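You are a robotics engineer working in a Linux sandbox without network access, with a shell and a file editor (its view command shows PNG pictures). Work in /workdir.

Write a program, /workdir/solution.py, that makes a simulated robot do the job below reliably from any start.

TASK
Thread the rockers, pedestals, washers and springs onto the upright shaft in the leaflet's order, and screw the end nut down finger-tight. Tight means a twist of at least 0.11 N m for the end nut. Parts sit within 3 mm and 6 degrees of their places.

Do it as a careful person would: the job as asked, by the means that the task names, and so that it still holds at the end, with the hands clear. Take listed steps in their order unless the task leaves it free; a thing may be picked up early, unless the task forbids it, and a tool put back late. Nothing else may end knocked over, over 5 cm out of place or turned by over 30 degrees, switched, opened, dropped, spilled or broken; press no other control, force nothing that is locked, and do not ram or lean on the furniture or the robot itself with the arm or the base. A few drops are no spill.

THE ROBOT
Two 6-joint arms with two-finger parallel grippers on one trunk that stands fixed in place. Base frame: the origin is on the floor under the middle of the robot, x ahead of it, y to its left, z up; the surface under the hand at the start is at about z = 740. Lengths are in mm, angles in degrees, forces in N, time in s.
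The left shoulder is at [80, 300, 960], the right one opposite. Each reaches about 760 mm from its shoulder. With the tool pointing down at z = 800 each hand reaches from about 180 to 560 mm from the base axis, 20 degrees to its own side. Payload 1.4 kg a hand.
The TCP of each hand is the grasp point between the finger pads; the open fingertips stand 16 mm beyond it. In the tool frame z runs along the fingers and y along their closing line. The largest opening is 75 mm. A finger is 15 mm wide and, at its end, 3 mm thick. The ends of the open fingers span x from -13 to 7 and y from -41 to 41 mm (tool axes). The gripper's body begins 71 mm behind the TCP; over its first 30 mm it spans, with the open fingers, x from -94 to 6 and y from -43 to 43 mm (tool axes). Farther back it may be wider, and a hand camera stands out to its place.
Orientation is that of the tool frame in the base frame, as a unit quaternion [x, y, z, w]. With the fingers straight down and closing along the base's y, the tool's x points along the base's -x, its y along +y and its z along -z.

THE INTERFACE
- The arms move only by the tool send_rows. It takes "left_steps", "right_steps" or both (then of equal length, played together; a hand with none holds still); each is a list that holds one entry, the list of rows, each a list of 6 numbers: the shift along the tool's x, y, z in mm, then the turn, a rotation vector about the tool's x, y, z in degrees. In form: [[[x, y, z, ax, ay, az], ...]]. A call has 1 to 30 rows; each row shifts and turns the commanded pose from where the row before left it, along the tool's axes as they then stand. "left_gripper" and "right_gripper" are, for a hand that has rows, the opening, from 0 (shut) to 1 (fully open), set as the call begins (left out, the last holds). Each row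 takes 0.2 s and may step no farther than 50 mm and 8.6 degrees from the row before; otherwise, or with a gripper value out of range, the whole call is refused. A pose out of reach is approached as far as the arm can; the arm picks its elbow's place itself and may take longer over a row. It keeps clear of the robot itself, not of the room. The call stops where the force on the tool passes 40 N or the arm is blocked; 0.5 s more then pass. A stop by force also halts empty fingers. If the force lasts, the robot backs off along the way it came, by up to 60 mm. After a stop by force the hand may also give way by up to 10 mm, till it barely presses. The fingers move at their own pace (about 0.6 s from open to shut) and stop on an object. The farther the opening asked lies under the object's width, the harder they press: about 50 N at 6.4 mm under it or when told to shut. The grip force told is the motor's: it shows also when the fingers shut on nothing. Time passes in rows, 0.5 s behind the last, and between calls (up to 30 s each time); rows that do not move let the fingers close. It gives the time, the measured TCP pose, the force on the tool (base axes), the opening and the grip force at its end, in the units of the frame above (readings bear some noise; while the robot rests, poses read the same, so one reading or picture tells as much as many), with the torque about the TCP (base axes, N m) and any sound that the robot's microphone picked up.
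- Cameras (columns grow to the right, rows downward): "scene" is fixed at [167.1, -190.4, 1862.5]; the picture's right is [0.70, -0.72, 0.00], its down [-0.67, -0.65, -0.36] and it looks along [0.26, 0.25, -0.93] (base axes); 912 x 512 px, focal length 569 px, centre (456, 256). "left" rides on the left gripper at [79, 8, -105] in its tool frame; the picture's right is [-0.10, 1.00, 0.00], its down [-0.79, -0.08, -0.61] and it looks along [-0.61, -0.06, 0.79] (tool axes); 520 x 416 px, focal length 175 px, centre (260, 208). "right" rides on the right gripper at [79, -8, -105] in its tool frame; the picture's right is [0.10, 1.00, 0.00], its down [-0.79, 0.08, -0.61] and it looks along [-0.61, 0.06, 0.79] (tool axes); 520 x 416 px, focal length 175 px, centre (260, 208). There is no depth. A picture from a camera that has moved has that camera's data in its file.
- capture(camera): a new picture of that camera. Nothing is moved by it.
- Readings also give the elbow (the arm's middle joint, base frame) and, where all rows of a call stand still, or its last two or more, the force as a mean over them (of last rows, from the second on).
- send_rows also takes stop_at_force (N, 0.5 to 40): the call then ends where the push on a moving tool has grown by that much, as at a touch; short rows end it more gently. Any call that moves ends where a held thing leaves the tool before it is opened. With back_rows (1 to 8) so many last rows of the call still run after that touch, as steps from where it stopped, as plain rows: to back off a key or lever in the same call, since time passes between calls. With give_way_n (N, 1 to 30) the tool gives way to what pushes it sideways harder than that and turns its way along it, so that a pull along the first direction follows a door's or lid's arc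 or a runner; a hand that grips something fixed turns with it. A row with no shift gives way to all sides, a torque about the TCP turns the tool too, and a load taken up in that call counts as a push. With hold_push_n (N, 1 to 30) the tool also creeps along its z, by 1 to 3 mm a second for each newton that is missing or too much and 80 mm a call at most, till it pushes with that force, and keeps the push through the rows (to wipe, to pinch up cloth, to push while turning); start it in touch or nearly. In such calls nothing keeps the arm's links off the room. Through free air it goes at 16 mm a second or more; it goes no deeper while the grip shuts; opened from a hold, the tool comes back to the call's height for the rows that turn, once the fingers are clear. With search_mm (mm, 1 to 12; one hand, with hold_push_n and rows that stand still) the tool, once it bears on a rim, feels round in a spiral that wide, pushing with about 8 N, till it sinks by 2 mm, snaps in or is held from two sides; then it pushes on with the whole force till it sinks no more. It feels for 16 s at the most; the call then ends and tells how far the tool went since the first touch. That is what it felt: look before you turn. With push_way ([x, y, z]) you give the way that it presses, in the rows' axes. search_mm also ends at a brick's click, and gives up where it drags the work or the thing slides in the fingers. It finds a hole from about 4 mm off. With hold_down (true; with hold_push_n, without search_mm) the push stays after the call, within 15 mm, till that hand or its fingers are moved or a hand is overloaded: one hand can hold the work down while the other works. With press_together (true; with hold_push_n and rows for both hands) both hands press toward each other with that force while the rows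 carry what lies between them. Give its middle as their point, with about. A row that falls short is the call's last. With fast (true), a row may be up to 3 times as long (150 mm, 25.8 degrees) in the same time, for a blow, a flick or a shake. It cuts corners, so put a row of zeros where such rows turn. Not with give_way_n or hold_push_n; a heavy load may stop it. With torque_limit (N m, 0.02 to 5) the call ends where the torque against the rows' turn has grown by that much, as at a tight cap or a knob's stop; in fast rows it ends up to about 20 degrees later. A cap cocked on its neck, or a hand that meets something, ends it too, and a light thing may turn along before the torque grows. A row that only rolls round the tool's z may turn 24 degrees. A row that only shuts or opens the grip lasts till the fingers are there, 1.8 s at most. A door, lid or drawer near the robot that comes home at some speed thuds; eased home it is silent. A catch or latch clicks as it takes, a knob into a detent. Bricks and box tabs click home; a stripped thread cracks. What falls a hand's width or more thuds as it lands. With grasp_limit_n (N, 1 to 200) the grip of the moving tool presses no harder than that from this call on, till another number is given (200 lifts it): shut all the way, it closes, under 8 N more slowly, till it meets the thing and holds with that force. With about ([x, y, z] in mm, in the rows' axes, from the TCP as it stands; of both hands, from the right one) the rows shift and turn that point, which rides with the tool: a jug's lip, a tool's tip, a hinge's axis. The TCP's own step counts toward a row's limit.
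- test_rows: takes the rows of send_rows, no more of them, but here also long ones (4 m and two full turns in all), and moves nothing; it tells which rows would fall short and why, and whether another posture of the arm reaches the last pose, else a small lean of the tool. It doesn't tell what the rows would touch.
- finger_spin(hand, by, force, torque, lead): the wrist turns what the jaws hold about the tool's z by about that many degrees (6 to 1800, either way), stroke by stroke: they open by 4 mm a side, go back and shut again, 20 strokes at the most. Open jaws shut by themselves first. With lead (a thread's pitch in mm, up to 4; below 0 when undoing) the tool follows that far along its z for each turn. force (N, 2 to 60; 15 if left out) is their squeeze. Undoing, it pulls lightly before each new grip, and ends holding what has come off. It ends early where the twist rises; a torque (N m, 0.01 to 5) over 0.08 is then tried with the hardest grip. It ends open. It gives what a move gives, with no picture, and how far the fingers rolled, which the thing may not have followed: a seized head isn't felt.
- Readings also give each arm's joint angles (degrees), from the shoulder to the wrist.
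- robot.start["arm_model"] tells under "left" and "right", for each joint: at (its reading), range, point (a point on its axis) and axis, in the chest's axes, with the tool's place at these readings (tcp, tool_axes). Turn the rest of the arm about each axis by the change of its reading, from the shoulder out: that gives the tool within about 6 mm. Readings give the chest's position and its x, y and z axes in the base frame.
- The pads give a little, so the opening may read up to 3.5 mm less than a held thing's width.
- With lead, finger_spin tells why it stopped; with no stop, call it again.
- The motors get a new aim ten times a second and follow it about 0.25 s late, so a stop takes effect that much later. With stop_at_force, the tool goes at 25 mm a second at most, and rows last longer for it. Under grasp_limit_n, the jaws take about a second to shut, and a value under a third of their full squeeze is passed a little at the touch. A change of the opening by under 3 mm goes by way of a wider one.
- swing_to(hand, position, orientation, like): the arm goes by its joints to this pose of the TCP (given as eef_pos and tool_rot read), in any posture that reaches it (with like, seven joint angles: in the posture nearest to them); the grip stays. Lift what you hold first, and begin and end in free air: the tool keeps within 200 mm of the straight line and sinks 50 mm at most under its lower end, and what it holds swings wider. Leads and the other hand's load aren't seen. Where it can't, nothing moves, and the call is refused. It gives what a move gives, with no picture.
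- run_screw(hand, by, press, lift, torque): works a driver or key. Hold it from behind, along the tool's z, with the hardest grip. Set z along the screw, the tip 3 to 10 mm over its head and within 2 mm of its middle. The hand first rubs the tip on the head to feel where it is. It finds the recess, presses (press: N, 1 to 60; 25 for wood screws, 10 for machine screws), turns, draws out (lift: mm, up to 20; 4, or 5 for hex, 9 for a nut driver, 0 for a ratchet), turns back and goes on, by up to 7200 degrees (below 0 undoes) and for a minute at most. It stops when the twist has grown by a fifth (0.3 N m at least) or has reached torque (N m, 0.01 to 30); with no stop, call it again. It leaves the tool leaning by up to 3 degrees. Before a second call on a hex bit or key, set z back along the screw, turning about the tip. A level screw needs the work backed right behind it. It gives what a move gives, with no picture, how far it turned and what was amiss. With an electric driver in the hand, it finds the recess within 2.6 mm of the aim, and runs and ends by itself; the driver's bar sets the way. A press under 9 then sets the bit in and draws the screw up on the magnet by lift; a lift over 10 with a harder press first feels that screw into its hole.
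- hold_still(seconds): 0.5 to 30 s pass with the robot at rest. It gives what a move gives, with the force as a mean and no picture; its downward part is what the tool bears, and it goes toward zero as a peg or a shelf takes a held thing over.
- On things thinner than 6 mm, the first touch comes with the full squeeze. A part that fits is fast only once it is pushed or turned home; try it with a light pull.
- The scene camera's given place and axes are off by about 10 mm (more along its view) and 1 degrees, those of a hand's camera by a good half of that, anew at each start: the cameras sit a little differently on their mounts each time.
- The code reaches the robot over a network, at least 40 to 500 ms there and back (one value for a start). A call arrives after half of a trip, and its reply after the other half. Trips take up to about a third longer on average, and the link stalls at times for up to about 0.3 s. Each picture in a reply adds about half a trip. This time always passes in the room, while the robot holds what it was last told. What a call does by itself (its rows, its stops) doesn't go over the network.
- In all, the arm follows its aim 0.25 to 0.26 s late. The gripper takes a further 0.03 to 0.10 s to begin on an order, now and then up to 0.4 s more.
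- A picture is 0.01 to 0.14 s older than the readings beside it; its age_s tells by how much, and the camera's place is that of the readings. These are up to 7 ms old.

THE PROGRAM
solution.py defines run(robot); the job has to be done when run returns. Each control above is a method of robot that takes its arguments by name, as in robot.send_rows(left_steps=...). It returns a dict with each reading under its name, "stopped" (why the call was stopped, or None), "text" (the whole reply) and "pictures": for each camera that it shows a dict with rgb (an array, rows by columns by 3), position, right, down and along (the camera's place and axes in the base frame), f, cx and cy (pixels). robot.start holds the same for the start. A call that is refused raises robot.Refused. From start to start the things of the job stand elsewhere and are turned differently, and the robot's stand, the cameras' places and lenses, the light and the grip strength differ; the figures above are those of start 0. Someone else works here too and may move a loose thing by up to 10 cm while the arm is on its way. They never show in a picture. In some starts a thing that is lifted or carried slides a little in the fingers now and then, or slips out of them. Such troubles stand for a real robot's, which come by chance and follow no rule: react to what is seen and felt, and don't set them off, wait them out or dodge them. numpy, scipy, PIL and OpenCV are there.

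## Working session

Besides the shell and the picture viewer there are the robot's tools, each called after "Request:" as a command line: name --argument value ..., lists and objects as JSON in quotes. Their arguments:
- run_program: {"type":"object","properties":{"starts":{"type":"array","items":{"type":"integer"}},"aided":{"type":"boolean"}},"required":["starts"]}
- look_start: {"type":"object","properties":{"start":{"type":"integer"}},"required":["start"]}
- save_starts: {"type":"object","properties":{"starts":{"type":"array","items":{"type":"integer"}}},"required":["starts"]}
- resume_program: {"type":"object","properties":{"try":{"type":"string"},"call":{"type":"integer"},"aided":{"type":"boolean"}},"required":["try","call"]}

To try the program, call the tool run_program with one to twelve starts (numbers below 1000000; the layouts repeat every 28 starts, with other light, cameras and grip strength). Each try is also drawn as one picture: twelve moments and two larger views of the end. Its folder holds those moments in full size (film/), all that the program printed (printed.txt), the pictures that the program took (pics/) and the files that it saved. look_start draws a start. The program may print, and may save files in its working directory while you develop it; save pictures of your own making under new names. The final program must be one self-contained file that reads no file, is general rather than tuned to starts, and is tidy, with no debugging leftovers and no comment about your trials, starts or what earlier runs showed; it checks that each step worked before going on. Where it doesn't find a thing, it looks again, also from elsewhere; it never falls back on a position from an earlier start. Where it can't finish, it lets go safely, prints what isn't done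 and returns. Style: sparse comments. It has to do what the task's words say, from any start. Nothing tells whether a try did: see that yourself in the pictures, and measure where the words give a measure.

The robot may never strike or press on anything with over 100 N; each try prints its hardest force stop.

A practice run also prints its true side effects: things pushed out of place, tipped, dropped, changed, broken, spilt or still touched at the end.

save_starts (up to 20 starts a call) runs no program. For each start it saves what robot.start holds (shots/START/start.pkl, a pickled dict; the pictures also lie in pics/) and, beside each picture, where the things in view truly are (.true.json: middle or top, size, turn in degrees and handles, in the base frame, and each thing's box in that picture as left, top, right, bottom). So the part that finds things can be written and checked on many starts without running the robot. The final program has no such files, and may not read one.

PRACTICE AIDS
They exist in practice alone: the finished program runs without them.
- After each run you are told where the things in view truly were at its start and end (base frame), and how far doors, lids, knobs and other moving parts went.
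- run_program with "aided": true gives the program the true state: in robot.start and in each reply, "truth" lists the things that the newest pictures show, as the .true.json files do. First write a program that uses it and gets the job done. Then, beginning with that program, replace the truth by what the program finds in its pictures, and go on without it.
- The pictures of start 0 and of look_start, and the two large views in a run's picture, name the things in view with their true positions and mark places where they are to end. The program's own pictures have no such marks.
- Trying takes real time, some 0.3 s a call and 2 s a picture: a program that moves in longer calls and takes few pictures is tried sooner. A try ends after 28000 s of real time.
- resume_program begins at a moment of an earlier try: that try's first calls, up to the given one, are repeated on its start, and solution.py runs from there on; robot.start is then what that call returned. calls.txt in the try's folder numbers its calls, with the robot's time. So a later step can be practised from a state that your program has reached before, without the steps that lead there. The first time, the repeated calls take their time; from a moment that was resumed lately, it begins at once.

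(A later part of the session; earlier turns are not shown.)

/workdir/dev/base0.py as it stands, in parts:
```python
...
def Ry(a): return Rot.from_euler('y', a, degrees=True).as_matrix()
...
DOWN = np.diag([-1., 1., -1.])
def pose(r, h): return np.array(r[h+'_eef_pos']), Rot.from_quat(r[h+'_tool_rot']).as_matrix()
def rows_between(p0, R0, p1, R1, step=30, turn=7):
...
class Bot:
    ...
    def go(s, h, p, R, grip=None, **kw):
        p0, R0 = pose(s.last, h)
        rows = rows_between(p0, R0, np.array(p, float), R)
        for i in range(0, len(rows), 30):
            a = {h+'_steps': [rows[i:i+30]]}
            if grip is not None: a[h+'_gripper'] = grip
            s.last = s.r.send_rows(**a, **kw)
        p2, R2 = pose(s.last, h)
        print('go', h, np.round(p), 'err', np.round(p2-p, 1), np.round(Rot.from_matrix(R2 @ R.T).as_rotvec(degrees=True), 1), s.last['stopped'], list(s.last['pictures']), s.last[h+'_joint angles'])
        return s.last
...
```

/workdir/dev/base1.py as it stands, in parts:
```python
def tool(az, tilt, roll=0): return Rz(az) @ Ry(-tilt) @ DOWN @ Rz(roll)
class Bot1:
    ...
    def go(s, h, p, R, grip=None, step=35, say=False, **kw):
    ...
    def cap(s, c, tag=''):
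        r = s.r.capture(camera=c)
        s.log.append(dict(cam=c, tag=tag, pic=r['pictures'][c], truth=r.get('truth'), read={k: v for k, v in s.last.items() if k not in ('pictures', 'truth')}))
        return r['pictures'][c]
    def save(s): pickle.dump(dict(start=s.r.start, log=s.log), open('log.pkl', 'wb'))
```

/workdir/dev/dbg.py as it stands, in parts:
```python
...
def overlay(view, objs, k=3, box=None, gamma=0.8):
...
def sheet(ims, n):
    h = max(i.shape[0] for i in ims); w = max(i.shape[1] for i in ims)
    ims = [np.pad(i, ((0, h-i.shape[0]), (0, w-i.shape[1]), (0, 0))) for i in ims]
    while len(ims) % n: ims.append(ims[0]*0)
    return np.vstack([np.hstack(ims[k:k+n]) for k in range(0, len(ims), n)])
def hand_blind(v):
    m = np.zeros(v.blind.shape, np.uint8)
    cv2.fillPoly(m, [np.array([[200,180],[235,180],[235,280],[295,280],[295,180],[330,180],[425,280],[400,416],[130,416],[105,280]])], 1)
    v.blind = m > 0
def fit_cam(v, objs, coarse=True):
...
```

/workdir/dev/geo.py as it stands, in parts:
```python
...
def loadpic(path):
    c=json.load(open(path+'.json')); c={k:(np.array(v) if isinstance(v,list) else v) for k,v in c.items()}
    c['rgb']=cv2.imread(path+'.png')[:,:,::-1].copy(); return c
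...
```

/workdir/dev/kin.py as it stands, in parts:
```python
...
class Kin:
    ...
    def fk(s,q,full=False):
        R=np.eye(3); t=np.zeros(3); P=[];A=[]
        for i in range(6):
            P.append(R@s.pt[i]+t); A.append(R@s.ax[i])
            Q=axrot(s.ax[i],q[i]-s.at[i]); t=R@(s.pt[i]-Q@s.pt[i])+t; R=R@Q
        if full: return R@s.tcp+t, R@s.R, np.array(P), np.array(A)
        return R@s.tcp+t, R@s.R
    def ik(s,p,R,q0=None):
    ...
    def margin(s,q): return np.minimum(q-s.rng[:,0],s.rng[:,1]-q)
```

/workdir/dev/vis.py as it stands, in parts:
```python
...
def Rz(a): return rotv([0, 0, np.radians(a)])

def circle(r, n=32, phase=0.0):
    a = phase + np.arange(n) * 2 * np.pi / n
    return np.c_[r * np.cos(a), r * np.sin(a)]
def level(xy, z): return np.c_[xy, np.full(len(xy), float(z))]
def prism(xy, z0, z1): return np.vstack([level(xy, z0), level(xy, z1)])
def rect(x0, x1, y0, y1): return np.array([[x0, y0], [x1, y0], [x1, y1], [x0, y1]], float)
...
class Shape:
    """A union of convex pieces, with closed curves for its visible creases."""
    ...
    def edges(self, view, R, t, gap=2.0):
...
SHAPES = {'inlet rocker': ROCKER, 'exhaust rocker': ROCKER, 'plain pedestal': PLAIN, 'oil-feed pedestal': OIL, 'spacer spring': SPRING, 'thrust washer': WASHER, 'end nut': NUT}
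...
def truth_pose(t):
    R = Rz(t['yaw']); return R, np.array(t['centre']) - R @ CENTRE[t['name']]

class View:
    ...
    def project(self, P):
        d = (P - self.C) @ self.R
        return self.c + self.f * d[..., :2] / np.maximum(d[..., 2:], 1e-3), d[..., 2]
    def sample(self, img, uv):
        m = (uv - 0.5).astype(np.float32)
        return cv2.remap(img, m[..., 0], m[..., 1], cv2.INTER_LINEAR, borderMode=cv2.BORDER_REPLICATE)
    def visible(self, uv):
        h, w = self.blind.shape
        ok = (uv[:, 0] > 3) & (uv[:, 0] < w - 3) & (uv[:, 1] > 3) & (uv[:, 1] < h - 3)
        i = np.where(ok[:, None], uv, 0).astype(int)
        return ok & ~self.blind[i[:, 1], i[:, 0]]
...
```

View /tmp/a.png

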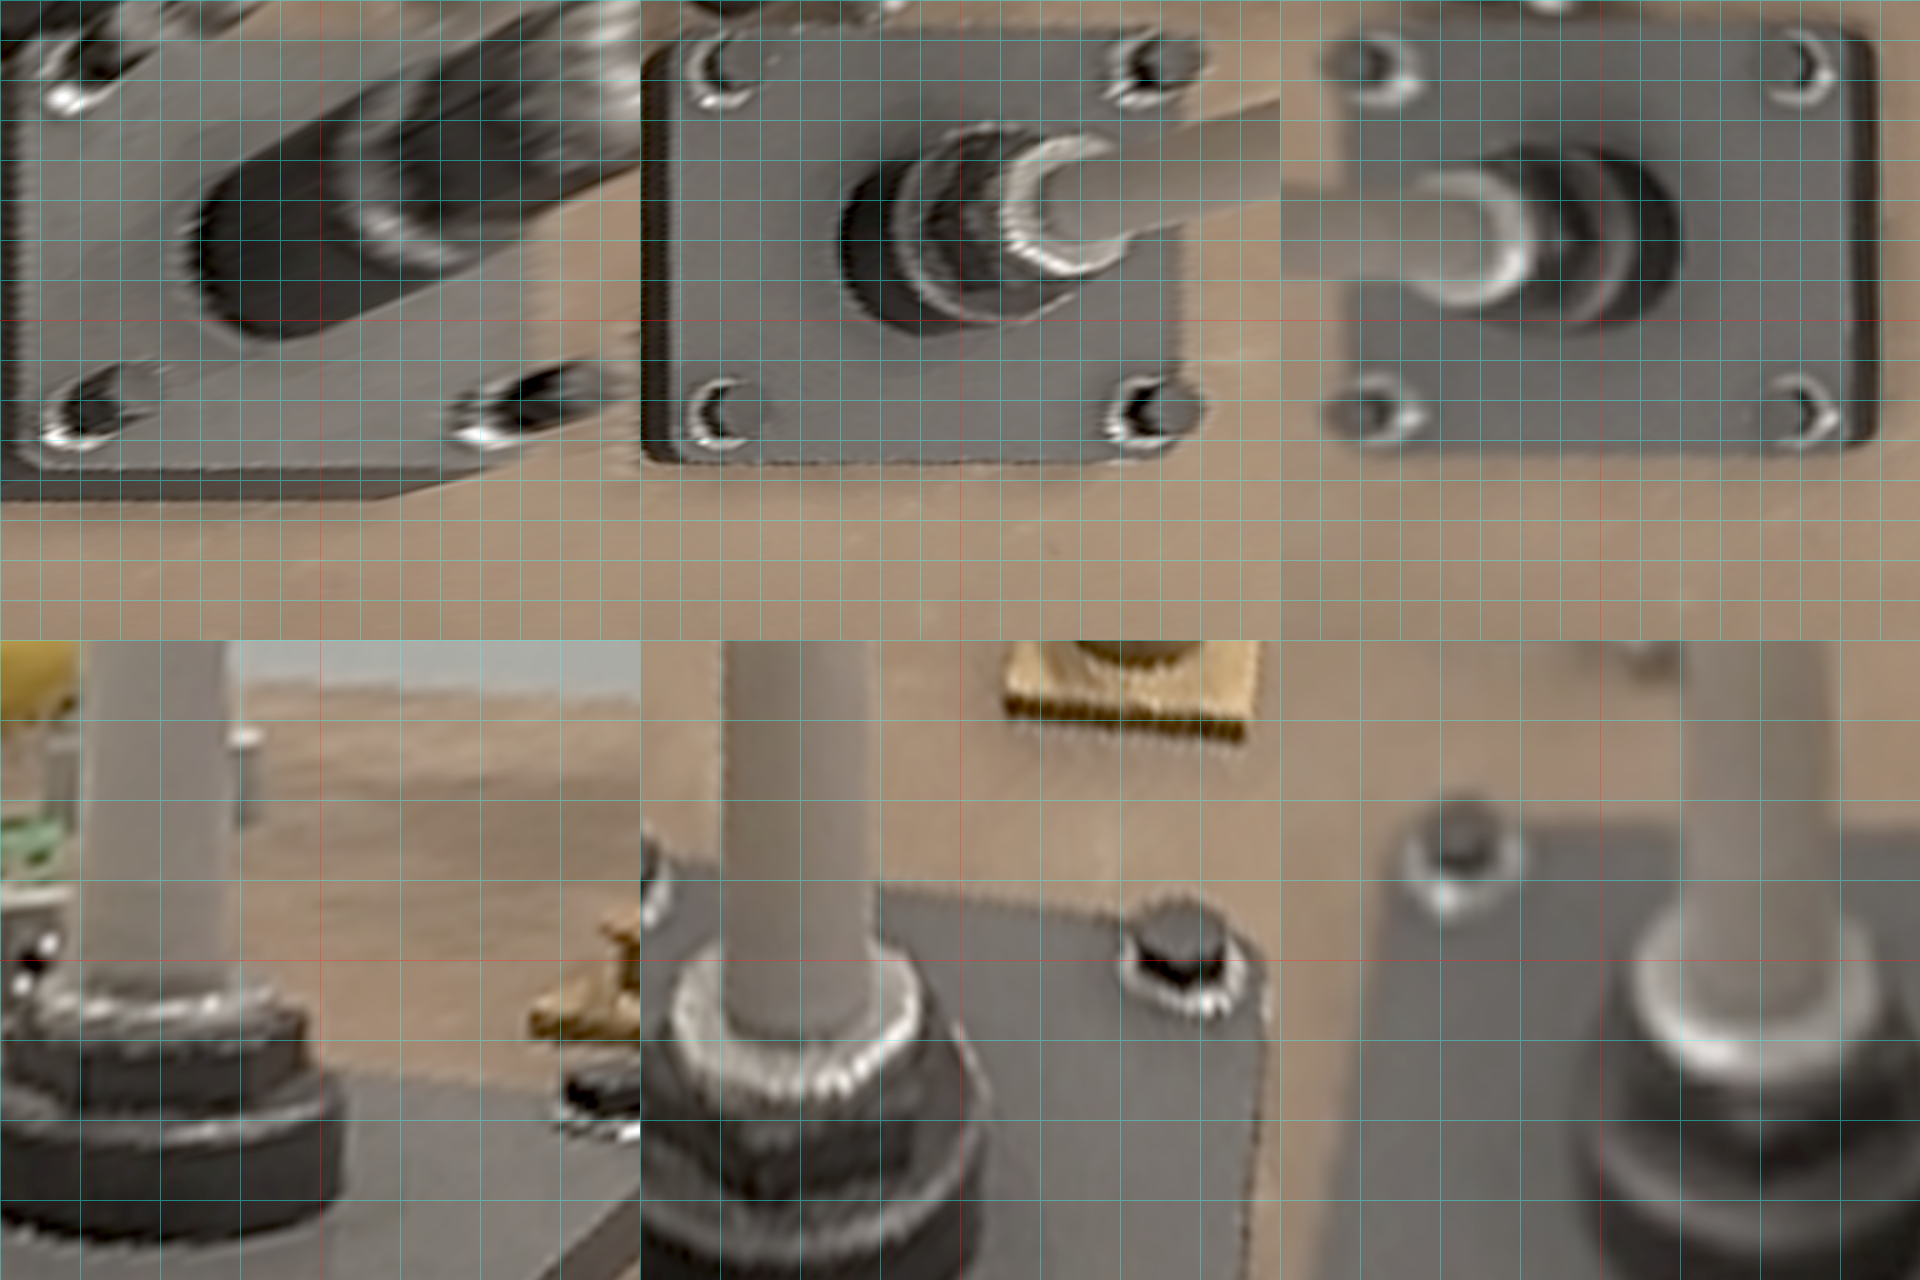

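```bash
cd /workdir; export OMP_NUM_THREADS=1; cat > /tmp/f.py <<'EOF'
import sys; sys.path.insert(0,'/workdir/dev')
from dbg import *; import pickle,time, geo
np.set_printoptions(precision=2,suppress=True,linewidth=200)
run='006_start1'
D=pickle.load(open(f'/workdir/runs/{run}/log.pkl','rb')); res=pickle.load(open(f'/tmp/{run}.cams','rb'))
objs=[(SHAPES[t['name']],)+truth_pose(t) for t in D['start']['truth']]
V=[]
for i in [19,14,37,52,16,34,47,27,32,49,50,6]:
    v=View(D['log'][i]['pic']); hand_blind(v); v.C,v.R=res[i][:2]; V.append(v)
for f in ['058_left','060_left','062_left','066_left','068_left','071_right','073_right']:
    v=View(geo.loadpic('/workdir/runs/005_start1/pics/'+f)); hand_blind(v); C0=v.C.copy(); q=fit_cam(v,objs); print(f,q[:2],v.C-C0); V.append(v)
def rr(a,b,r):
    c=circle(r,16)
    return np.vstack([c[[(4*k+j)%16 for j in range(5)]]+[sx*(a-r),sy*(b-r)] for k,(sx,sy) in enumerate([(1,1),(-1,1),(-1,-1),(1,-1)])])
p=dict(x=470,y=6.5,a=55,b=65,t=10,r=8,br=24,bz=24,cr=16,cz=36,sr=10,sz=275,tr=6,tz=294,rx=445,ry=-250,ra=20,rb=130,rt=6,pr=12)
def model(p):
    o=rr(p['a'],p['b'],p['r'])
    fx=Shape([prism(o,0,p['t']),prism(circle(p['br']),p['t'],p['bz']),prism(circle(19),p['bz'],p['cz']-3),prism(circle(p['cr']),p['cz']-3,p['cz']),np.vstack([prism(circle(p['sr']),p['cz'],p['sz']-2),level(circle(p['sr']-2),p['sz'])]),prism(circle(p['tr']),p['sz'],p['tz'])],[level(o,p['t'])],mute=[2])
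    o=rect(-p['ra'],p['ra'],-p['rb'],p['rb'])
    rk=Shape([prism(o,0,p['rt'])]+[prism(circle(p['pr'])+[0,52*k],p['rt'],16) for k in range(-2,3)]+[prism(circle(16)+[0,52*k],16,18) for k in range(-2,3)],[level(o,p['rt'])],mute=range(6,11))
    return [(fx,np.eye(3),np.array([p['x'],p['y'],740.])),(rk,np.eye(3),np.array([p['rx'],p['ry'],740.]))]
def score(p,k):
    sh,R,t=model(p)[k]; tot=0;cnt=0
    for v in V:
        P,n=sh.edges(v,R,t,1.0)
        if not len(P): continue
        uv,z=v.project(P+t); ok=v.visible(uv)
        if ok.sum()<5: continue
        f=v.sample(v.feat,np.stack([uv[ok]+.75*n[ok],uv[ok]-.75*n[ok]])); g=np.linalg.norm(f[0]-f[1],axis=1)
        tot+=(np.sqrt(g)-.3).sum()
    return tot
for step in [2,1,.5,.25]:
    for key in p:
        k=int(key in('rx','ry','ra','rb','rt','pr'))
        if key in ('r',): continue
        st=step*(3 if key in('sz','tz') and step==2 else .5 if key in('sr','tr') else 1)
        c=[(score({**p,key:p[key]+d*st},k),d) for d in (-2,-1,0,1,2)]
        p[key]+=max(c)[1]*st
    print(p,flush=True)
ims=[]
for v in [V[-3],V[-1]]: ims.append(overlay(v,model(p)+objs,3,(100,0,420,220),.6))
for v in [V[-6],V[-5]]: ims.append(overlay(v,model(p)+objs,6,(190,60,350,170),.6))
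cv2.imwrite('/tmp/a.png',sheet(ims,2))
EOF
time python3 /tmp/f.py
```

```text
058_left (np.float32(0.6840733), 333) [-4.16  3.04 -0.4 ]
060_left (np.float32(0.7522148), 184) [-10.39  -6.92  12.44]
062_left (np.float32(0.7631709), 264) [-4.69 -3.04  2.81]
066_left (np.float32(0.6388323), 709) [-7.08 -0.72  1.31]
068_left (np.float32(0.6052944), 1118) [-2.69  2.15 -0.26]
071_right (np.float32(0.58524203), 811) [-6.96  1.66 -1.63]
073_right (np.float32(0.6428721), 876) [-4.25  0.69  0.87]
{'x': 470, 'y': 4.5, 'a': 55, 'b': 65, 't': 10, 'r': 8, 'br': 24, 'bz': 20, 'cr': 16, 'cz': 36, 'sr': 9.0, 'sz': 275, 'tr': 5.0, 'tz': 288, 'rx': 443, 'ry': -252, 'ra': 20, 'rb': 128, 'rt': 6, 'pr': 12}
{'x': 470, 'y': 4.5, 'a': 55, 'b': 65, 't': 10, 'r': 8, 'br': 23, 'bz': 22, 'cr': 15, 'cz': 36, 'sr': 9.5, 'sz': 273, 'tr': 5.0, 'tz': 288, 'rx': 443, 'ry': -251, 'ra': 21, 'rb': 127, 'rt': 7, 'pr': 12}
{'x': 470.0, 'y': 5.0, 'a': 55.0, 'b': 64.5, 't': 9.5, 'r': 8, 'br': 23.0, 'bz': 21.5, 'cr': 15.5, 'cz': 35.5, 'sr': 9.5, 'sz': 272.0, 'tr': 5.0, 'tz': 287.5, 'rx': 443.5, 'ry': -250.0, 'ra': 22.0, 'rb': 126.0, 'rt': 7.0, 'pr': 12.5}
{'x': 470.0, 'y': 4.75, 'a': 54.75, 'b': 64.75, 't': 9.5, 'r': 8, 'br': 23.0, 'bz': 22.0, 'cr': 15.25, 'cz': 35.75, 'sr': 9.5, 'sz': 272.25, 'tr': 5.25, 'tz': 287.5, 'rx': 444.0, 'ry': -249.75, 'ra': 22.0, 'rb': 126.0, 'rt': 6.5, 'pr': 12.25}
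real	0m55.221s
user	0m54.611s
sys	0m0.496s
```

View /tmp/a.png

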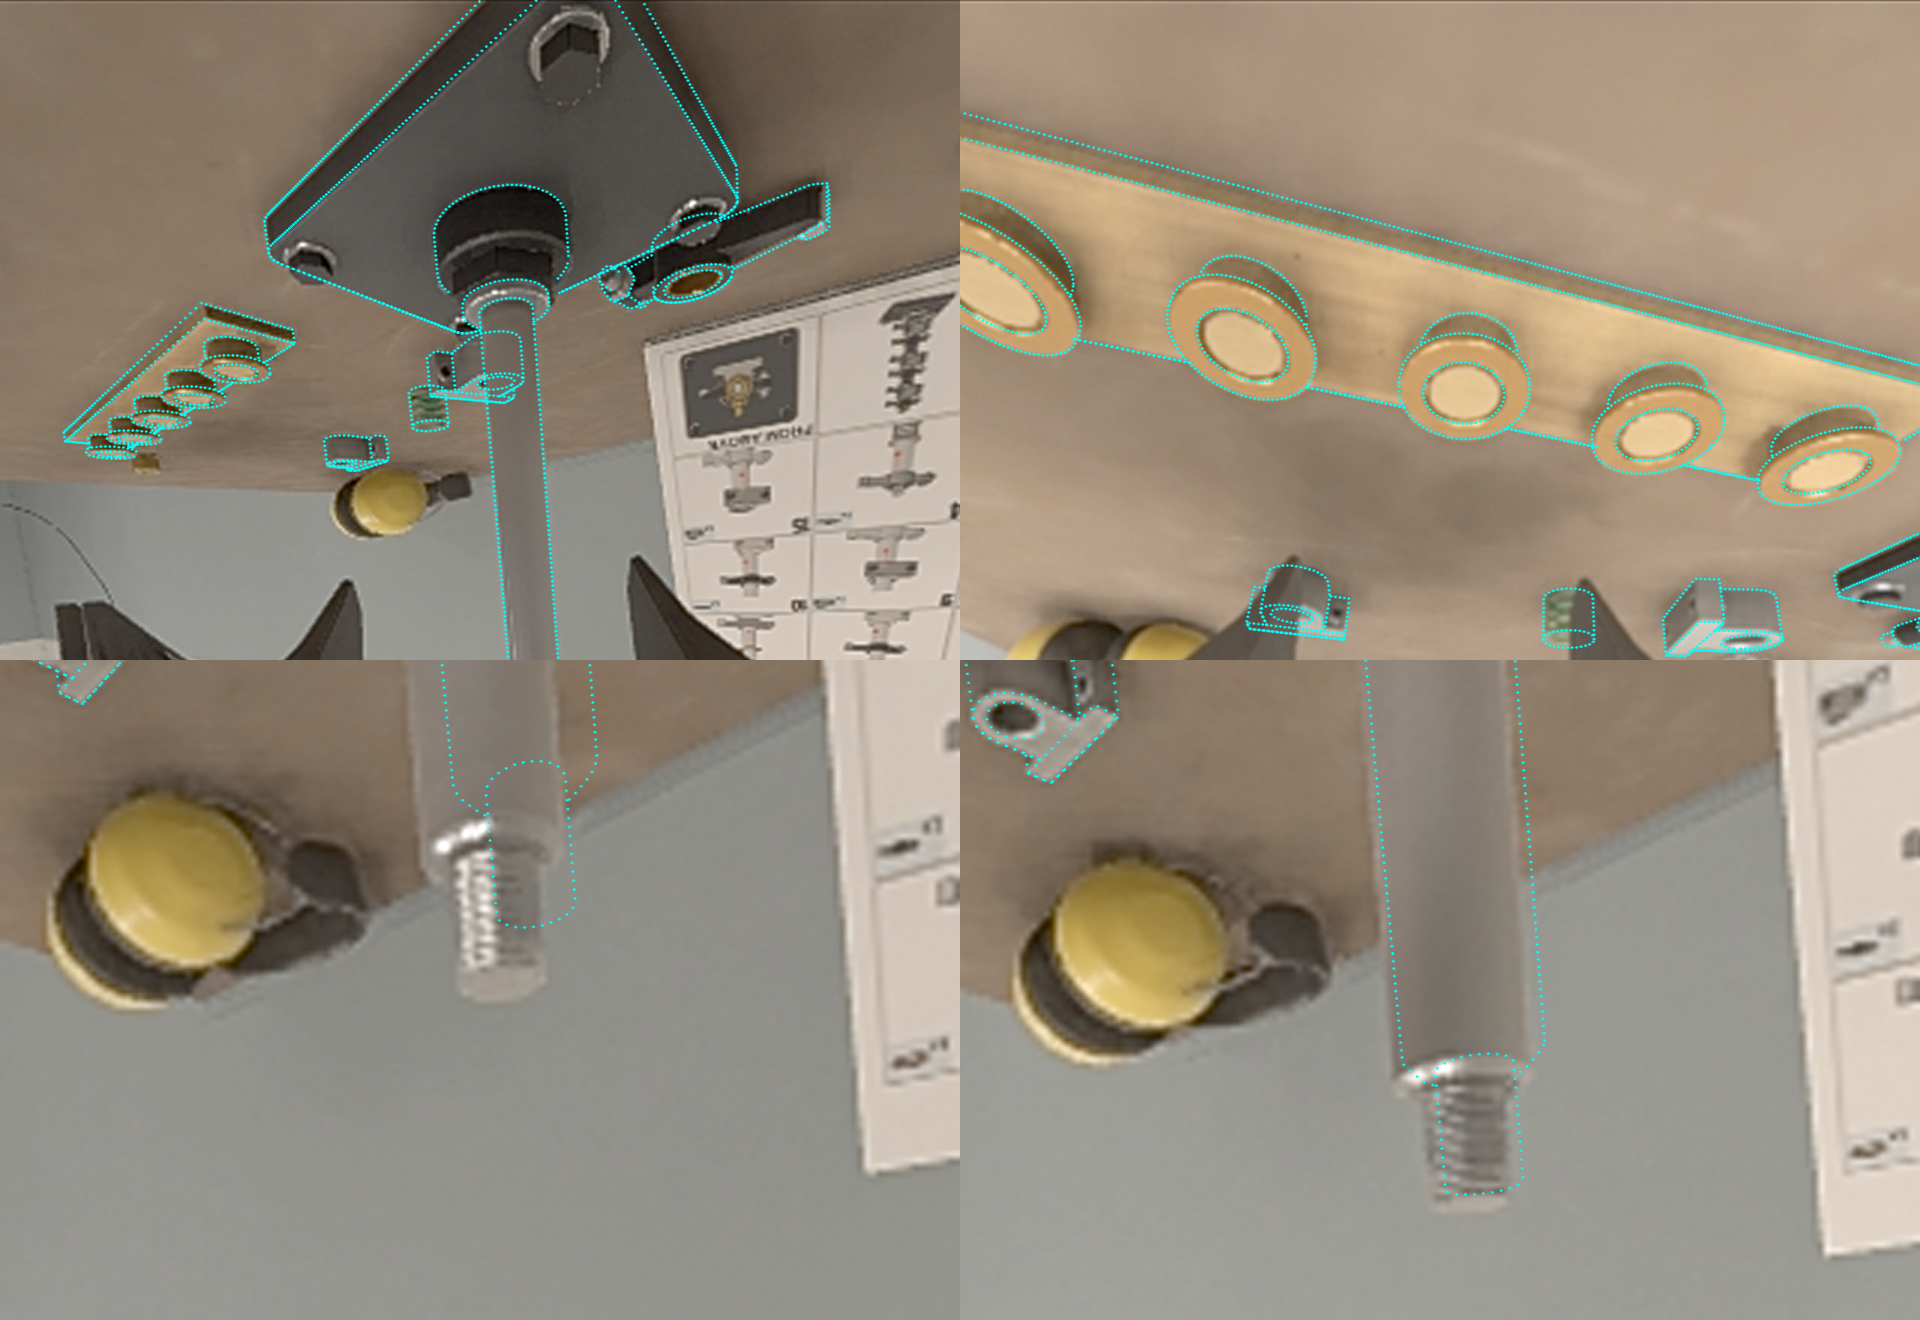

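```bash
cd /workdir; export OMP_NUM_THREADS=1; cat > /tmp/e.py <<'EOF'
import sys; sys.path.insert(0,'/workdir/dev')
from dbg import *; from kin import *; import pickle,time
np.set_printoptions(precision=2,suppress=True,linewidth=220)
for run in sys.argv[1:]:
    D=pickle.load(open(f'/workdir/runs/{run}/log.pkl','rb')); res=pickle.load(open(f'/tmp/{run}.cams','rb'))
    for h in ['left','right']:
        K=Kin(D['start'],h); rows=[]
        for i,(C,R,q) in res.items():
            e=D['log'][i]
            if e['cam']!=h or q[0]<0.35 or q[1]<500: continue
            v=View(e['pic']); jq=np.array(e['read'][h+'_joint angles'])[K.idx]
            p,Rt,P,A=K.fk(jq,True)
            err=np.r_[C-v.C,Rot.from_matrix(R@v.R.T).as_rotvec()]
            d=np.pi/180
            Jq=np.vstack([np.cross(A,v.C-P).T,A.T])*d
            Jr=np.vstack([np.cross(A,v.C-p).T,A.T])*d
            Jp=Jq-Jr
            Jm=np.zeros((6,6)); Jm[:3,:3]=Rt; Jm[3:,3:]=Rt*d
            Jb=np.zeros((6,3)); Jb[:3,:3]=np.eye(3)
            pts=[(P[1]+P[2])/2,(P[2]+P[3])/2,P[4],p+Rt@[-44,0,-110]]; ms=[1.4,1.0,0.7,0.8]; first=[1,2,3,5]
            tau=np.array([sum(m*9.81*A[j]@np.cross(x-P[j],[0,0,-1])/1000 for x,m,f in zip(pts,ms,first) if f>=j) for j in range(6)])
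            L=np.linalg.cholesky(np.linalg.inv(np.linalg.inv(q[2])+np.diag([.2**2]*3+[.001**2]*3))).T
            rows.append(dict(L=L,err=err,q=Jq,m=Jm,tau=tau,b=Jb,r=Jr,p=Jp,s=Jq*tau,g=Jq*np.tanh(tau/.05),i=i,dp=p-np.array(e['read'][h+'_eef_pos']),mv=Rt.T@(v.C-np.array(e['read'][h+'_eef_pos']))))
        PR=dict(m=[5]*3+[.6]*3,q=[3]*6,b=[20]*3,r=[3]*6,p=[3]*6,s=[1]*6,g=[1]*6)
        print(run,h,len(rows),'fk-read sd',np.std([r['dp'] for r in rows],0),'cam in tool',np.mean([r['mv'] for r in rows],0),np.std([r['mv'] for r in rows],0))
        for name in ['mq','mqb','mrp','mr','mrb','mrpb','mqbsg']:
            f=lambda r:np.hstack([r[k] for k in name]); pri=sum([PR[k] for k in name],[])
            A=np.vstack([r['L']@f(r) for r in rows]); b=np.concatenate([r['L']@r['err'] for r in rows])
            w=np.ones(len(b))
            for _ in range(8):
                x=np.linalg.solve((A.T*w)@A+np.diag(1/np.array(pri)**2.),(A.T*w)@b)
                w=np.repeat(1/(1+((A@x-b)**2).reshape(-1,6).mean(1)/4),6)
            E=np.array([r['err']-f(r)@x for r in rows])
            print('  ',name,'chi %.2f'%np.sqrt(np.median(((A@x-b)**2).reshape(-1,6).mean(1))),np.median(np.abs(E[:,:3]),0)*1.48,np.degrees(np.median(np.abs(E[:,3:]),0))*1.48,x if name in('mqb','mrp') else '')
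EOF
python3 /tmp/e.py 006_start1 006_start11
```

```text
006_start1 left 22 fk-read sd [0.21 0.22 0.24] cam in tool [  78.65    7.66 -104.07] [0.29 0.46 0.28]
   mq chi 1.82 [0.96 0.61 1.33] [0.16 0.26 0.19] 
   mqb chi 1.87 [1.11 0.73 1.47] [0.17 0.17 0.18] [ 2.25 -4.32 -3.81 -0.36  0.14  0.17 -0.31 -0.09 -0.39  0.41 -0.97  0.04 -0.63  1.78 -2.71]
   mrp chi 1.83 [0.85 0.68 1.57] [0.15 0.23 0.2 ] [ 3.22 -2.85 -3.44 -0.3   0.1   0.13 -0.17 -0.02 -0.02 -0.02 -0.85  0.14 -0.53  0.14 -0.24  0.33 -1.19  0.79]
   mr chi 1.93 [1.26 0.9  1.53] [0.16 0.26 0.19] 
   mrb chi 1.96 [1.71 0.93 1.58] [0.17 0.26 0.19] 
   mrpb chi 1.83 [1.1  0.69 1.37] [0.17 0.18 0.18] 
   mqbsg chi 1.86 [1.42 0.67 1.08] [0.21 0.27 0.14] 
006_start1 right 23 fk-read sd [0.21 0.23 0.25] cam in tool [  78.9    -7.61 -105.19] [0.39 0.33 0.3 ]
   mq chi 3.20 [2.41 2.52 1.85] [0.19 0.26 0.11] 
   mqb chi 1.38 [0.64 0.96 1.34] [0.18 0.18 0.09] [  0.23   1.06  -1.43   0.3    0.13  -0.01   0.67  -0.28   0.4   -2.93   1.24  -0.17 -10.81  -1.32   1.76]
   mrp chi 2.84 [1.34 1.87 2.04] [0.19 0.18 0.11] [-1.3   1.58 -6.58  0.48  0.29  0.01  0.99 -0.97 -0.97 -0.97  1.15  0.09  0.19  0.35 -0.07 -0.09  0.03  0.44]
   mr chi 2.89 [1.14 2.12 2.1 ] [0.2  0.16 0.11] 
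   mrb chi 2.43 [0.75 2.54 2.04] [0.31 0.22 0.14] 
   mrpb chi 1.45 [0.51 0.9  1.38] [0.18 0.13 0.09] 
   mqbsg chi 1.28 [0.55 0.68 1.32] [0.18 0.17 0.08] 
006_start11 left 18 fk-read sd [0.19 0.19 0.26] cam in tool [  80.09    7.63 -104.88] [0.38 0.37 0.28]
   mq chi 1.95 [1.29 0.89 0.91] [0.13 0.35 0.19] 
   mqb chi 1.74 [1.24 0.88 1.  ] [0.16 0.37 0.16] [-2.46 -2.98  0.06 -0.19 -0.63  0.07 -0.49 -0.31  0.46 -0.69 -1.42  1.35  0.95  2.5  -0.08]
   mrp chi 1.87 [1.27 0.8  0.89] [0.17 0.33 0.16] [-3.24 -3.09 -0.51 -0.27 -0.57  0.02 -0.47 -0.19 -0.19 -0.19 -1.51  1.32 -0.59 -0.15  0.38 -0.66 -0.86  0.85]
   mr chi 2.20 [1.85 0.88 1.34] [0.14 0.36 0.17] 
   mrb chi 1.88 [1.71 0.96 1.47] [0.16 0.29 0.15] 
   mrpb chi 1.81 [1.14 0.89 0.82] [0.15 0.36 0.16] 
   mqbsg chi 1.61 [1.21 0.8  1.02] [0.14 0.31 0.17] 
006_start11 right 24 fk-read sd [0.19 0.23 0.24] cam in tool [  78.93   -7.83 -105.43] [0.25 0.23 0.23]
   mq chi 4.53 [1.98 2.86 1.76] [0.26 0.16 0.13] 
   mqb chi 1.92 [1.06 0.92 0.68] [0.31 0.27 0.15] [ 3.79  0.11 -2.81 -0.38  0.01 -0.08  0.02 -0.68  1.37  1.55 -0.58 -1.78 11.55 -0.78  0.1 ]
   mrp chi 3.27 [1.3  1.74 1.26] [0.3  0.17 0.13] [ 4.86 -1.36  2.03 -0.39 -0.   -0.07 -0.08  0.71  0.71  0.71 -0.53 -1.89  0.3  -1.16  1.15 -0.58  0.97 -0.37]
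   mr chi 4.13 [1.12 2.86 1.77] [0.23 0.26 0.14] 
   mrb chi 3.76 [1.06 2.8  1.79] [0.28 0.21 0.14] 
   mrpb chi 1.96 [0.89 0.86 0.95] [0.31 0.23 0.16] 
   mqbsg chi 1.62 [0.91 0.87 0.71] [0.28 0.21 0.13] 
```

```bash
cd /workdir; export OMP_NUM_THREADS=1
cat > /tmp/t.py <<'EOF'
import sys; sys.path.insert(0,'/workdir/dev')
from kin import *; from base0 import *
st=pickle.load(open('/workdir/shots/1/start.pkl','rb'))
K=Kin(st,'left')
def ok(p,az,t):
    q,o=K.ik(np.array(p,float),Rz(az)@Ry(-t)@DOWN,[np.degrees(np.arctan2(300-p[1],p[0]-60)),30,80,20,90,0])
    return o and K.margin(q).min()>4 and q[2]>25
def rng(p,t):
    a=[az for az in range(-180,181,5) if ok(p,az,t)]
    return f'{t}:[{min(a)},{max(a)}]' if a else f'{t}:X'
for x,y in [(470,155),(470,55),(470,5),(470,-55),(470,-155),(520,5),(520,-105),(570,45),(570,5),(570,-45)]:
    print(x,y,'az0 %.0f'%np.degrees(np.arctan2(y-300,x-60)),' z1045',*[rng([x,y,1045],t) for t in (35,40,45,50,55,65)],' | z790',*[rng([x,y,790],t) for t in (45,60)])
for d in [220,300,400,500,600,650,680,700,720]:
    print(d,*[rng([60+d,300,755],t) for t in (10,25,35,45,50,55,65)])
EOF
python3 /tmp/t.py
```

```text
470 155 az0 -19  z1045 35:[-80,40] 40:[-80,45] 45:[-85,45] 50:[-85,45] 55:[-85,50] 65:[-90,50]  | z790 45:[-115,75] 60:[-105,65]
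470 55 az0 -31  z1045 35:[-80,20] 40:[-85,25] 45:[-90,30] 50:[-95,30] 55:[-95,35] 65:[-100,35]  | z790 45:[-125,65] 60:[-115,55]
470 5 az0 -36  z1045 35:[-75,0] 40:[-85,10] 45:[-90,20] 50:[-95,25] 55:[-95,25] 65:[-100,30]  | z790 45:[-125,55] 60:[-120,45]
470 -55 az0 -41  z1045 35:X 40:[-65,-15] 45:[-80,0] 50:[-90,5] 55:[-95,10] 65:[-100,20]  | z790 45:[-120,35] 60:[-115,35]
470 -155 az0 -48  z1045 35:X 40:X 45:X 50:X 55:[-75,-20] 65:[-90,-5]  | z790 45:[-100,5] 60:[-110,10]
520 5 az0 -33  z1045 35:X 40:[-55,-10] 45:[-70,5] 50:[-80,15] 55:[-85,20] 65:[-90,25]  | z790 45:[-110,45] 60:[-105,40]
520 -105 az0 -41  z1045 35:X 40:X 45:X 50:X 55:[-65,-15] 65:[-85,0]  | z790 45:[-90,10] 60:[-100,20]
570 45 az0 -27  z1045 35:X 40:X 45:[-50,-5] 50:[-65,10] 55:[-70,20] 65:[-80,30]  | z790 45:[-95,40] 60:[-95,45]
570 5 az0 -30  z1045 35:X 40:X 45:X 50:[-55,-5] 55:[-65,5] 65:[-80,20]  | z790 45:[-90,30] 60:[-95,35]
570 -45 az0 -34  z1045 35:X 40:X 45:X 50:X 55:[-60,-10] 65:[-75,10]  | z790 45:[-85,15] 60:[-95,25]
220 10:[-115,115] 25:[-100,100] 35:[-95,95] 45:[-85,85] 50:[-80,80] 55:[-75,75] 65:[-60,60]
300 10:[-115,115] 25:[-105,105] 35:[-95,95] 45:[-90,90] 50:[-85,85] 55:[-80,80] 65:[-70,75]
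400 10:[-115,115] 25:[-105,105] 35:[-100,100] 45:[-95,95] 50:[-90,90] 55:[-85,85] 65:[-80,80]
500 10:[-115,115] 25:[-105,105] 35:[-100,100] 45:[-90,90] 50:[-90,90] 55:[-85,85] 65:[-80,80]
600 10:X 25:X 35:[-45,45] 45:[-55,55] 50:[-60,60] 55:[-60,60] 65:[-65,65]
650 10:X 25:X 35:X 45:[-30,30] 50:[-40,40] 55:[-45,45] 65:[-50,50]
680 10:X 25:X 35:X 45:X 50:[-20,20] 55:[-30,30] 65:[-40,40]
700 10:X 25:X 35:X 45:X 50:X 55:[-10,10] 65:[-30,30]
720 10:X 25:X 35:X 45:X 50:X 55:X 65:[-15,15]
```

```bash
cd /workdir; cat dev/base0.py dev/kin.py dev/base1.py > solution.py; cat >> solution.py <<'EOF'
def run(robot):
    b = Bot1(robot)
    def still(h, n=2, **k): b.last = robot.send_rows(**{h+'_steps': [[[0]*6]*n]}, **k)
    S = np.array([470., 5, 0])
    for h, sg in (('left', 1), ('right', -1)):
        b.go(h, [420, sg*330, 950], tool(0, 60))
        for g in (1, .8, .6, .4, .2, 0, 1):
            still(h, 5, **{h+'_gripper': g}); b.cap(h, 'finger')
    for h, sg in (('left', 1), ('right', -1)):
        for az, back, z, t in [(-36, 120, 1000, 30), (-60, 100, 1000, 35), (-60, 60, 1060, 42), (-36, 0, 1060, 40), (-36, 0, 1050, 50), (-10, 0, 1050, 50), (-70, 0, 1050, 50),(-70, 50, 1050, 50),(-70, 50, 1000, 50), (-36, 50, 980, 50), (-36, 50, 900, 50), (-36, 60, 830, 50),(-75, 60, 830, 50), (-75, 150, 900, 20), (-36, 150, 900, 20),(-36, 170, 1000, 25)]:
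            b.go(h, S - back*Rz(sg*az)[:, 0] + [0, 0, z], tool(sg*az, t)); still(h); b.cap(h, 'rand')
        b.go(h, [420, sg*330, 950], tool(0, 60))
    b.go('left', [340, 200, 930], tool(-80, 70))
    b.go('right', [330, -130, 900], tool(0, 30)); still('right'); b.cap('left', 'see'); 
    b.go('right', [330, -110, 900], tool(0, 50)); still('right'); b.cap('left', 'see'); 
    b.go('right', [330, -110, 900], tool(60, 50)); still('right'); b.cap('left', 'see')
    b.go('right', [330, -110, 900], tool(-60, 20)); still('right'); b.cap('left', 'see')
    b.go('right', [420, -330, 950], tool(0, 60))
    B = np.array([634., -12, 740]); e = np.array([0.224, 0.975, 0]); n = np.array([0.975, -0.224, 0])
    up = 0.5*n + 0.866*np.array([0, 0, 1.]); inn = 0.866*n - 0.5*np.array([0, 0, 1.])
    b.go('left', [420, 330, 950], tool(0, 60))
    b.go('left', [600, 250, 950], tool(-13, 85))
    for s, t in [(210, 280), (190, 290), (130, 240), (110, 240), (90, 220), (50, 180)]:
        p = B + s*e + t*up - 32*inn
        q, ok = b.K['left'].ik(p, tool(-20, 85)); print(ok, q)
        if ok and q[2] > 20: b.go('left', p, tool(-20, 85), say=True); still('left'); b.cap('left', 'leaf')
    b.save()
EOF
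```

```text
(no output)
```

Request:
run_program --starts '[1]' --aided true

```text
start 1: the program ran to its end; ended at 166 s after 162 calls; force stops 0; side effects: none; picture: runs/007_start1/film.png
truly, at the start (base frame, mm): inlet rocker middle [313.0, 38.0, 749.0], turned -106.0 degrees; plain pedestal middle [625.0, -300.0, 751.0], turned 93.0 degrees; exhaust rocker middle [545.0, 50.0, 749.0], turned 92.0 degrees; thrust washer middle [445.0, -354.0, 757.0], turned -90.0 degrees; spacer spring middle [590.0, -156.0, 752.0], turned -126.0 degrees; thrust washer middle [445.0, -302.0, 757.0], turned -90.0 degrees; inlet rocker middle [357.0, 357.0, 749.0], turned -77.0 degrees; oil-feed pedestal middle [309.0, -309.0, 751.0], turned 119.0 degrees; exhaust rocker middle [425.0, 147.0, 749.0], turned 155.0 degrees; thrust washer middle [445.0, -250.0, 757.0], turned -90.0 degrees; spacer spring middle [296.0, -186.0, 752.0], turned -39.0 degrees; thrust washer middle [445.0, -198.0, 757.0], turned -90.0 degrees; inlet rocker middle [575.0, 173.0, 749.0], turned 75.0 degrees; plain pedestal middle [565.0, -80.0, 751.0], turned 18.0 degrees; exhaust rocker middle [443.0, 243.0, 749.0], turned -63.0 degrees; thrust washer middle [445.0, -146.0, 757.0], turned -90.0 degrees
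truly, at the end (base frame, mm): inlet rocker middle [313.0, 38.0, 749.0], turned -106.0 degrees; plain pedestal middle [625.0, -300.0, 751.0], turned 93.0 degrees; exhaust rocker middle [545.0, 50.0, 749.0], turned 92.0 degrees; spacer spring middle [590.0, -156.0, 752.0], turned -126.0 degrees; thrust washer middle [445.0, -302.0, 757.0], turned -90.0 degrees; inlet rocker middle [357.0, 357.0, 749.0], turned -77.0 degrees; oil-feed pedestal middle [309.0, -309.0, 751.0], turned 119.0 degrees; exhaust rocker middle [425.0, 147.0, 749.0], turned 155.0 degrees; thrust washer middle [445.0, -250.0, 757.0], turned -90.0 degrees; spacer spring middle [296.0, -186.0, 752.0], turned -39.0 degrees; thrust washer middle [445.0, -198.0, 757.0], turned -90.0 degrees; plain pedestal middle [565.0, -80.0, 751.0], turned 18.0 degrees; exhaust rocker middle [443.0, 243.0, 749.0], turned -63.0 degrees; thrust washer middle [445.0, -146.0, 757.0], turned -90.0 degrees; leaflet middle [771.0, 172.0, 873.0], turned -102.0 degrees; ear defenders middle [800.0, -415.0, 781.0], turned -78.0 degrees
True [  7.58118815  64.24988967  42.05454343 -11.19248314  77.62827321
  -1.09722641]
go left [791. 168. 998.] err [0.5 4.3 5.1] [ 0.  -0.1  0.4] None [-16.4, 2.4, -0.8] 75.1
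True [ 9.57173586 65.92788513 36.82762714 -7.67942313 79.61098401 -0.9168316 ]
go left [ 791.  147. 1007.] err [-1.5 -0.5  6. ] [ 0.1 -0.2 -0.2] None [-8.6, 1.6, 0.1] 75.1
True [ 15.54663843  58.53292022  61.11909736 -24.64407011  85.56266307
  -0.38731441]
go left [753.  94. 964.] err [ 2.2  0.  -2.4] [ 0.3  0.5 -0.2] None [10.0, -2.9, -1.3] 75.1
True [ 17.58190757  58.89562584  60.4228294  -24.32114739  87.59015183
  -0.20944713]
go left [749.  75. 964.] err [ 0.8  1.  -0.6] [ 0.3  0.5 -0.2] None [8.1, -2.1, -0.8] 75.1
True [ 1.97254031e+01  5.82520488e+01  6.58067404e+01 -2.90659162e+01
  8.97254749e+01 -2.26861410e-02]
go left [734.  57. 947.] err [ 2.3  1.4 -0.9] [ 0.4  0.5 -0.2] None [6.1, -1.6, -0.2] 75.1
True [ 24.18583533  58.76959755  73.41985663 -37.18363805  94.1688572
   0.36630545]
go left [706.  23. 912.] err [ 2.1 -0.9  4.2] [ 0.1 -0.2 -0.3] None [-5.0, 2.1, 1.6] 75.1
```

```bash
cd /workdir; cat > /tmp/t.py <<'EOF'
import sys; sys.path.insert(0,'/workdir/dev')
from dbg import *; import pickle
D=pickle.load(open('/workdir/runs/007_start1/log.pkl','rb'))
ims=[cv2.resize(e['pic']['rgb'][::-1,::-1,::-1][130:,:],None,fx=1.5,fy=1.5,interpolation=cv2.INTER_CUBIC) for e in D['log'] if e['tag'] in('see','leaf')]
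cv2.imwrite('/tmp/a.png',(255*(sheet(ims[:4],2)/255)**.7).astype(np.uint8))
if ims[4:]: cv2.imwrite('/tmp/b.png',(255*(sheet(ims[4:],2)/255)**.7).astype(np.uint8))
EOF
python3 /tmp/t.py
```

```text
(no output)
```

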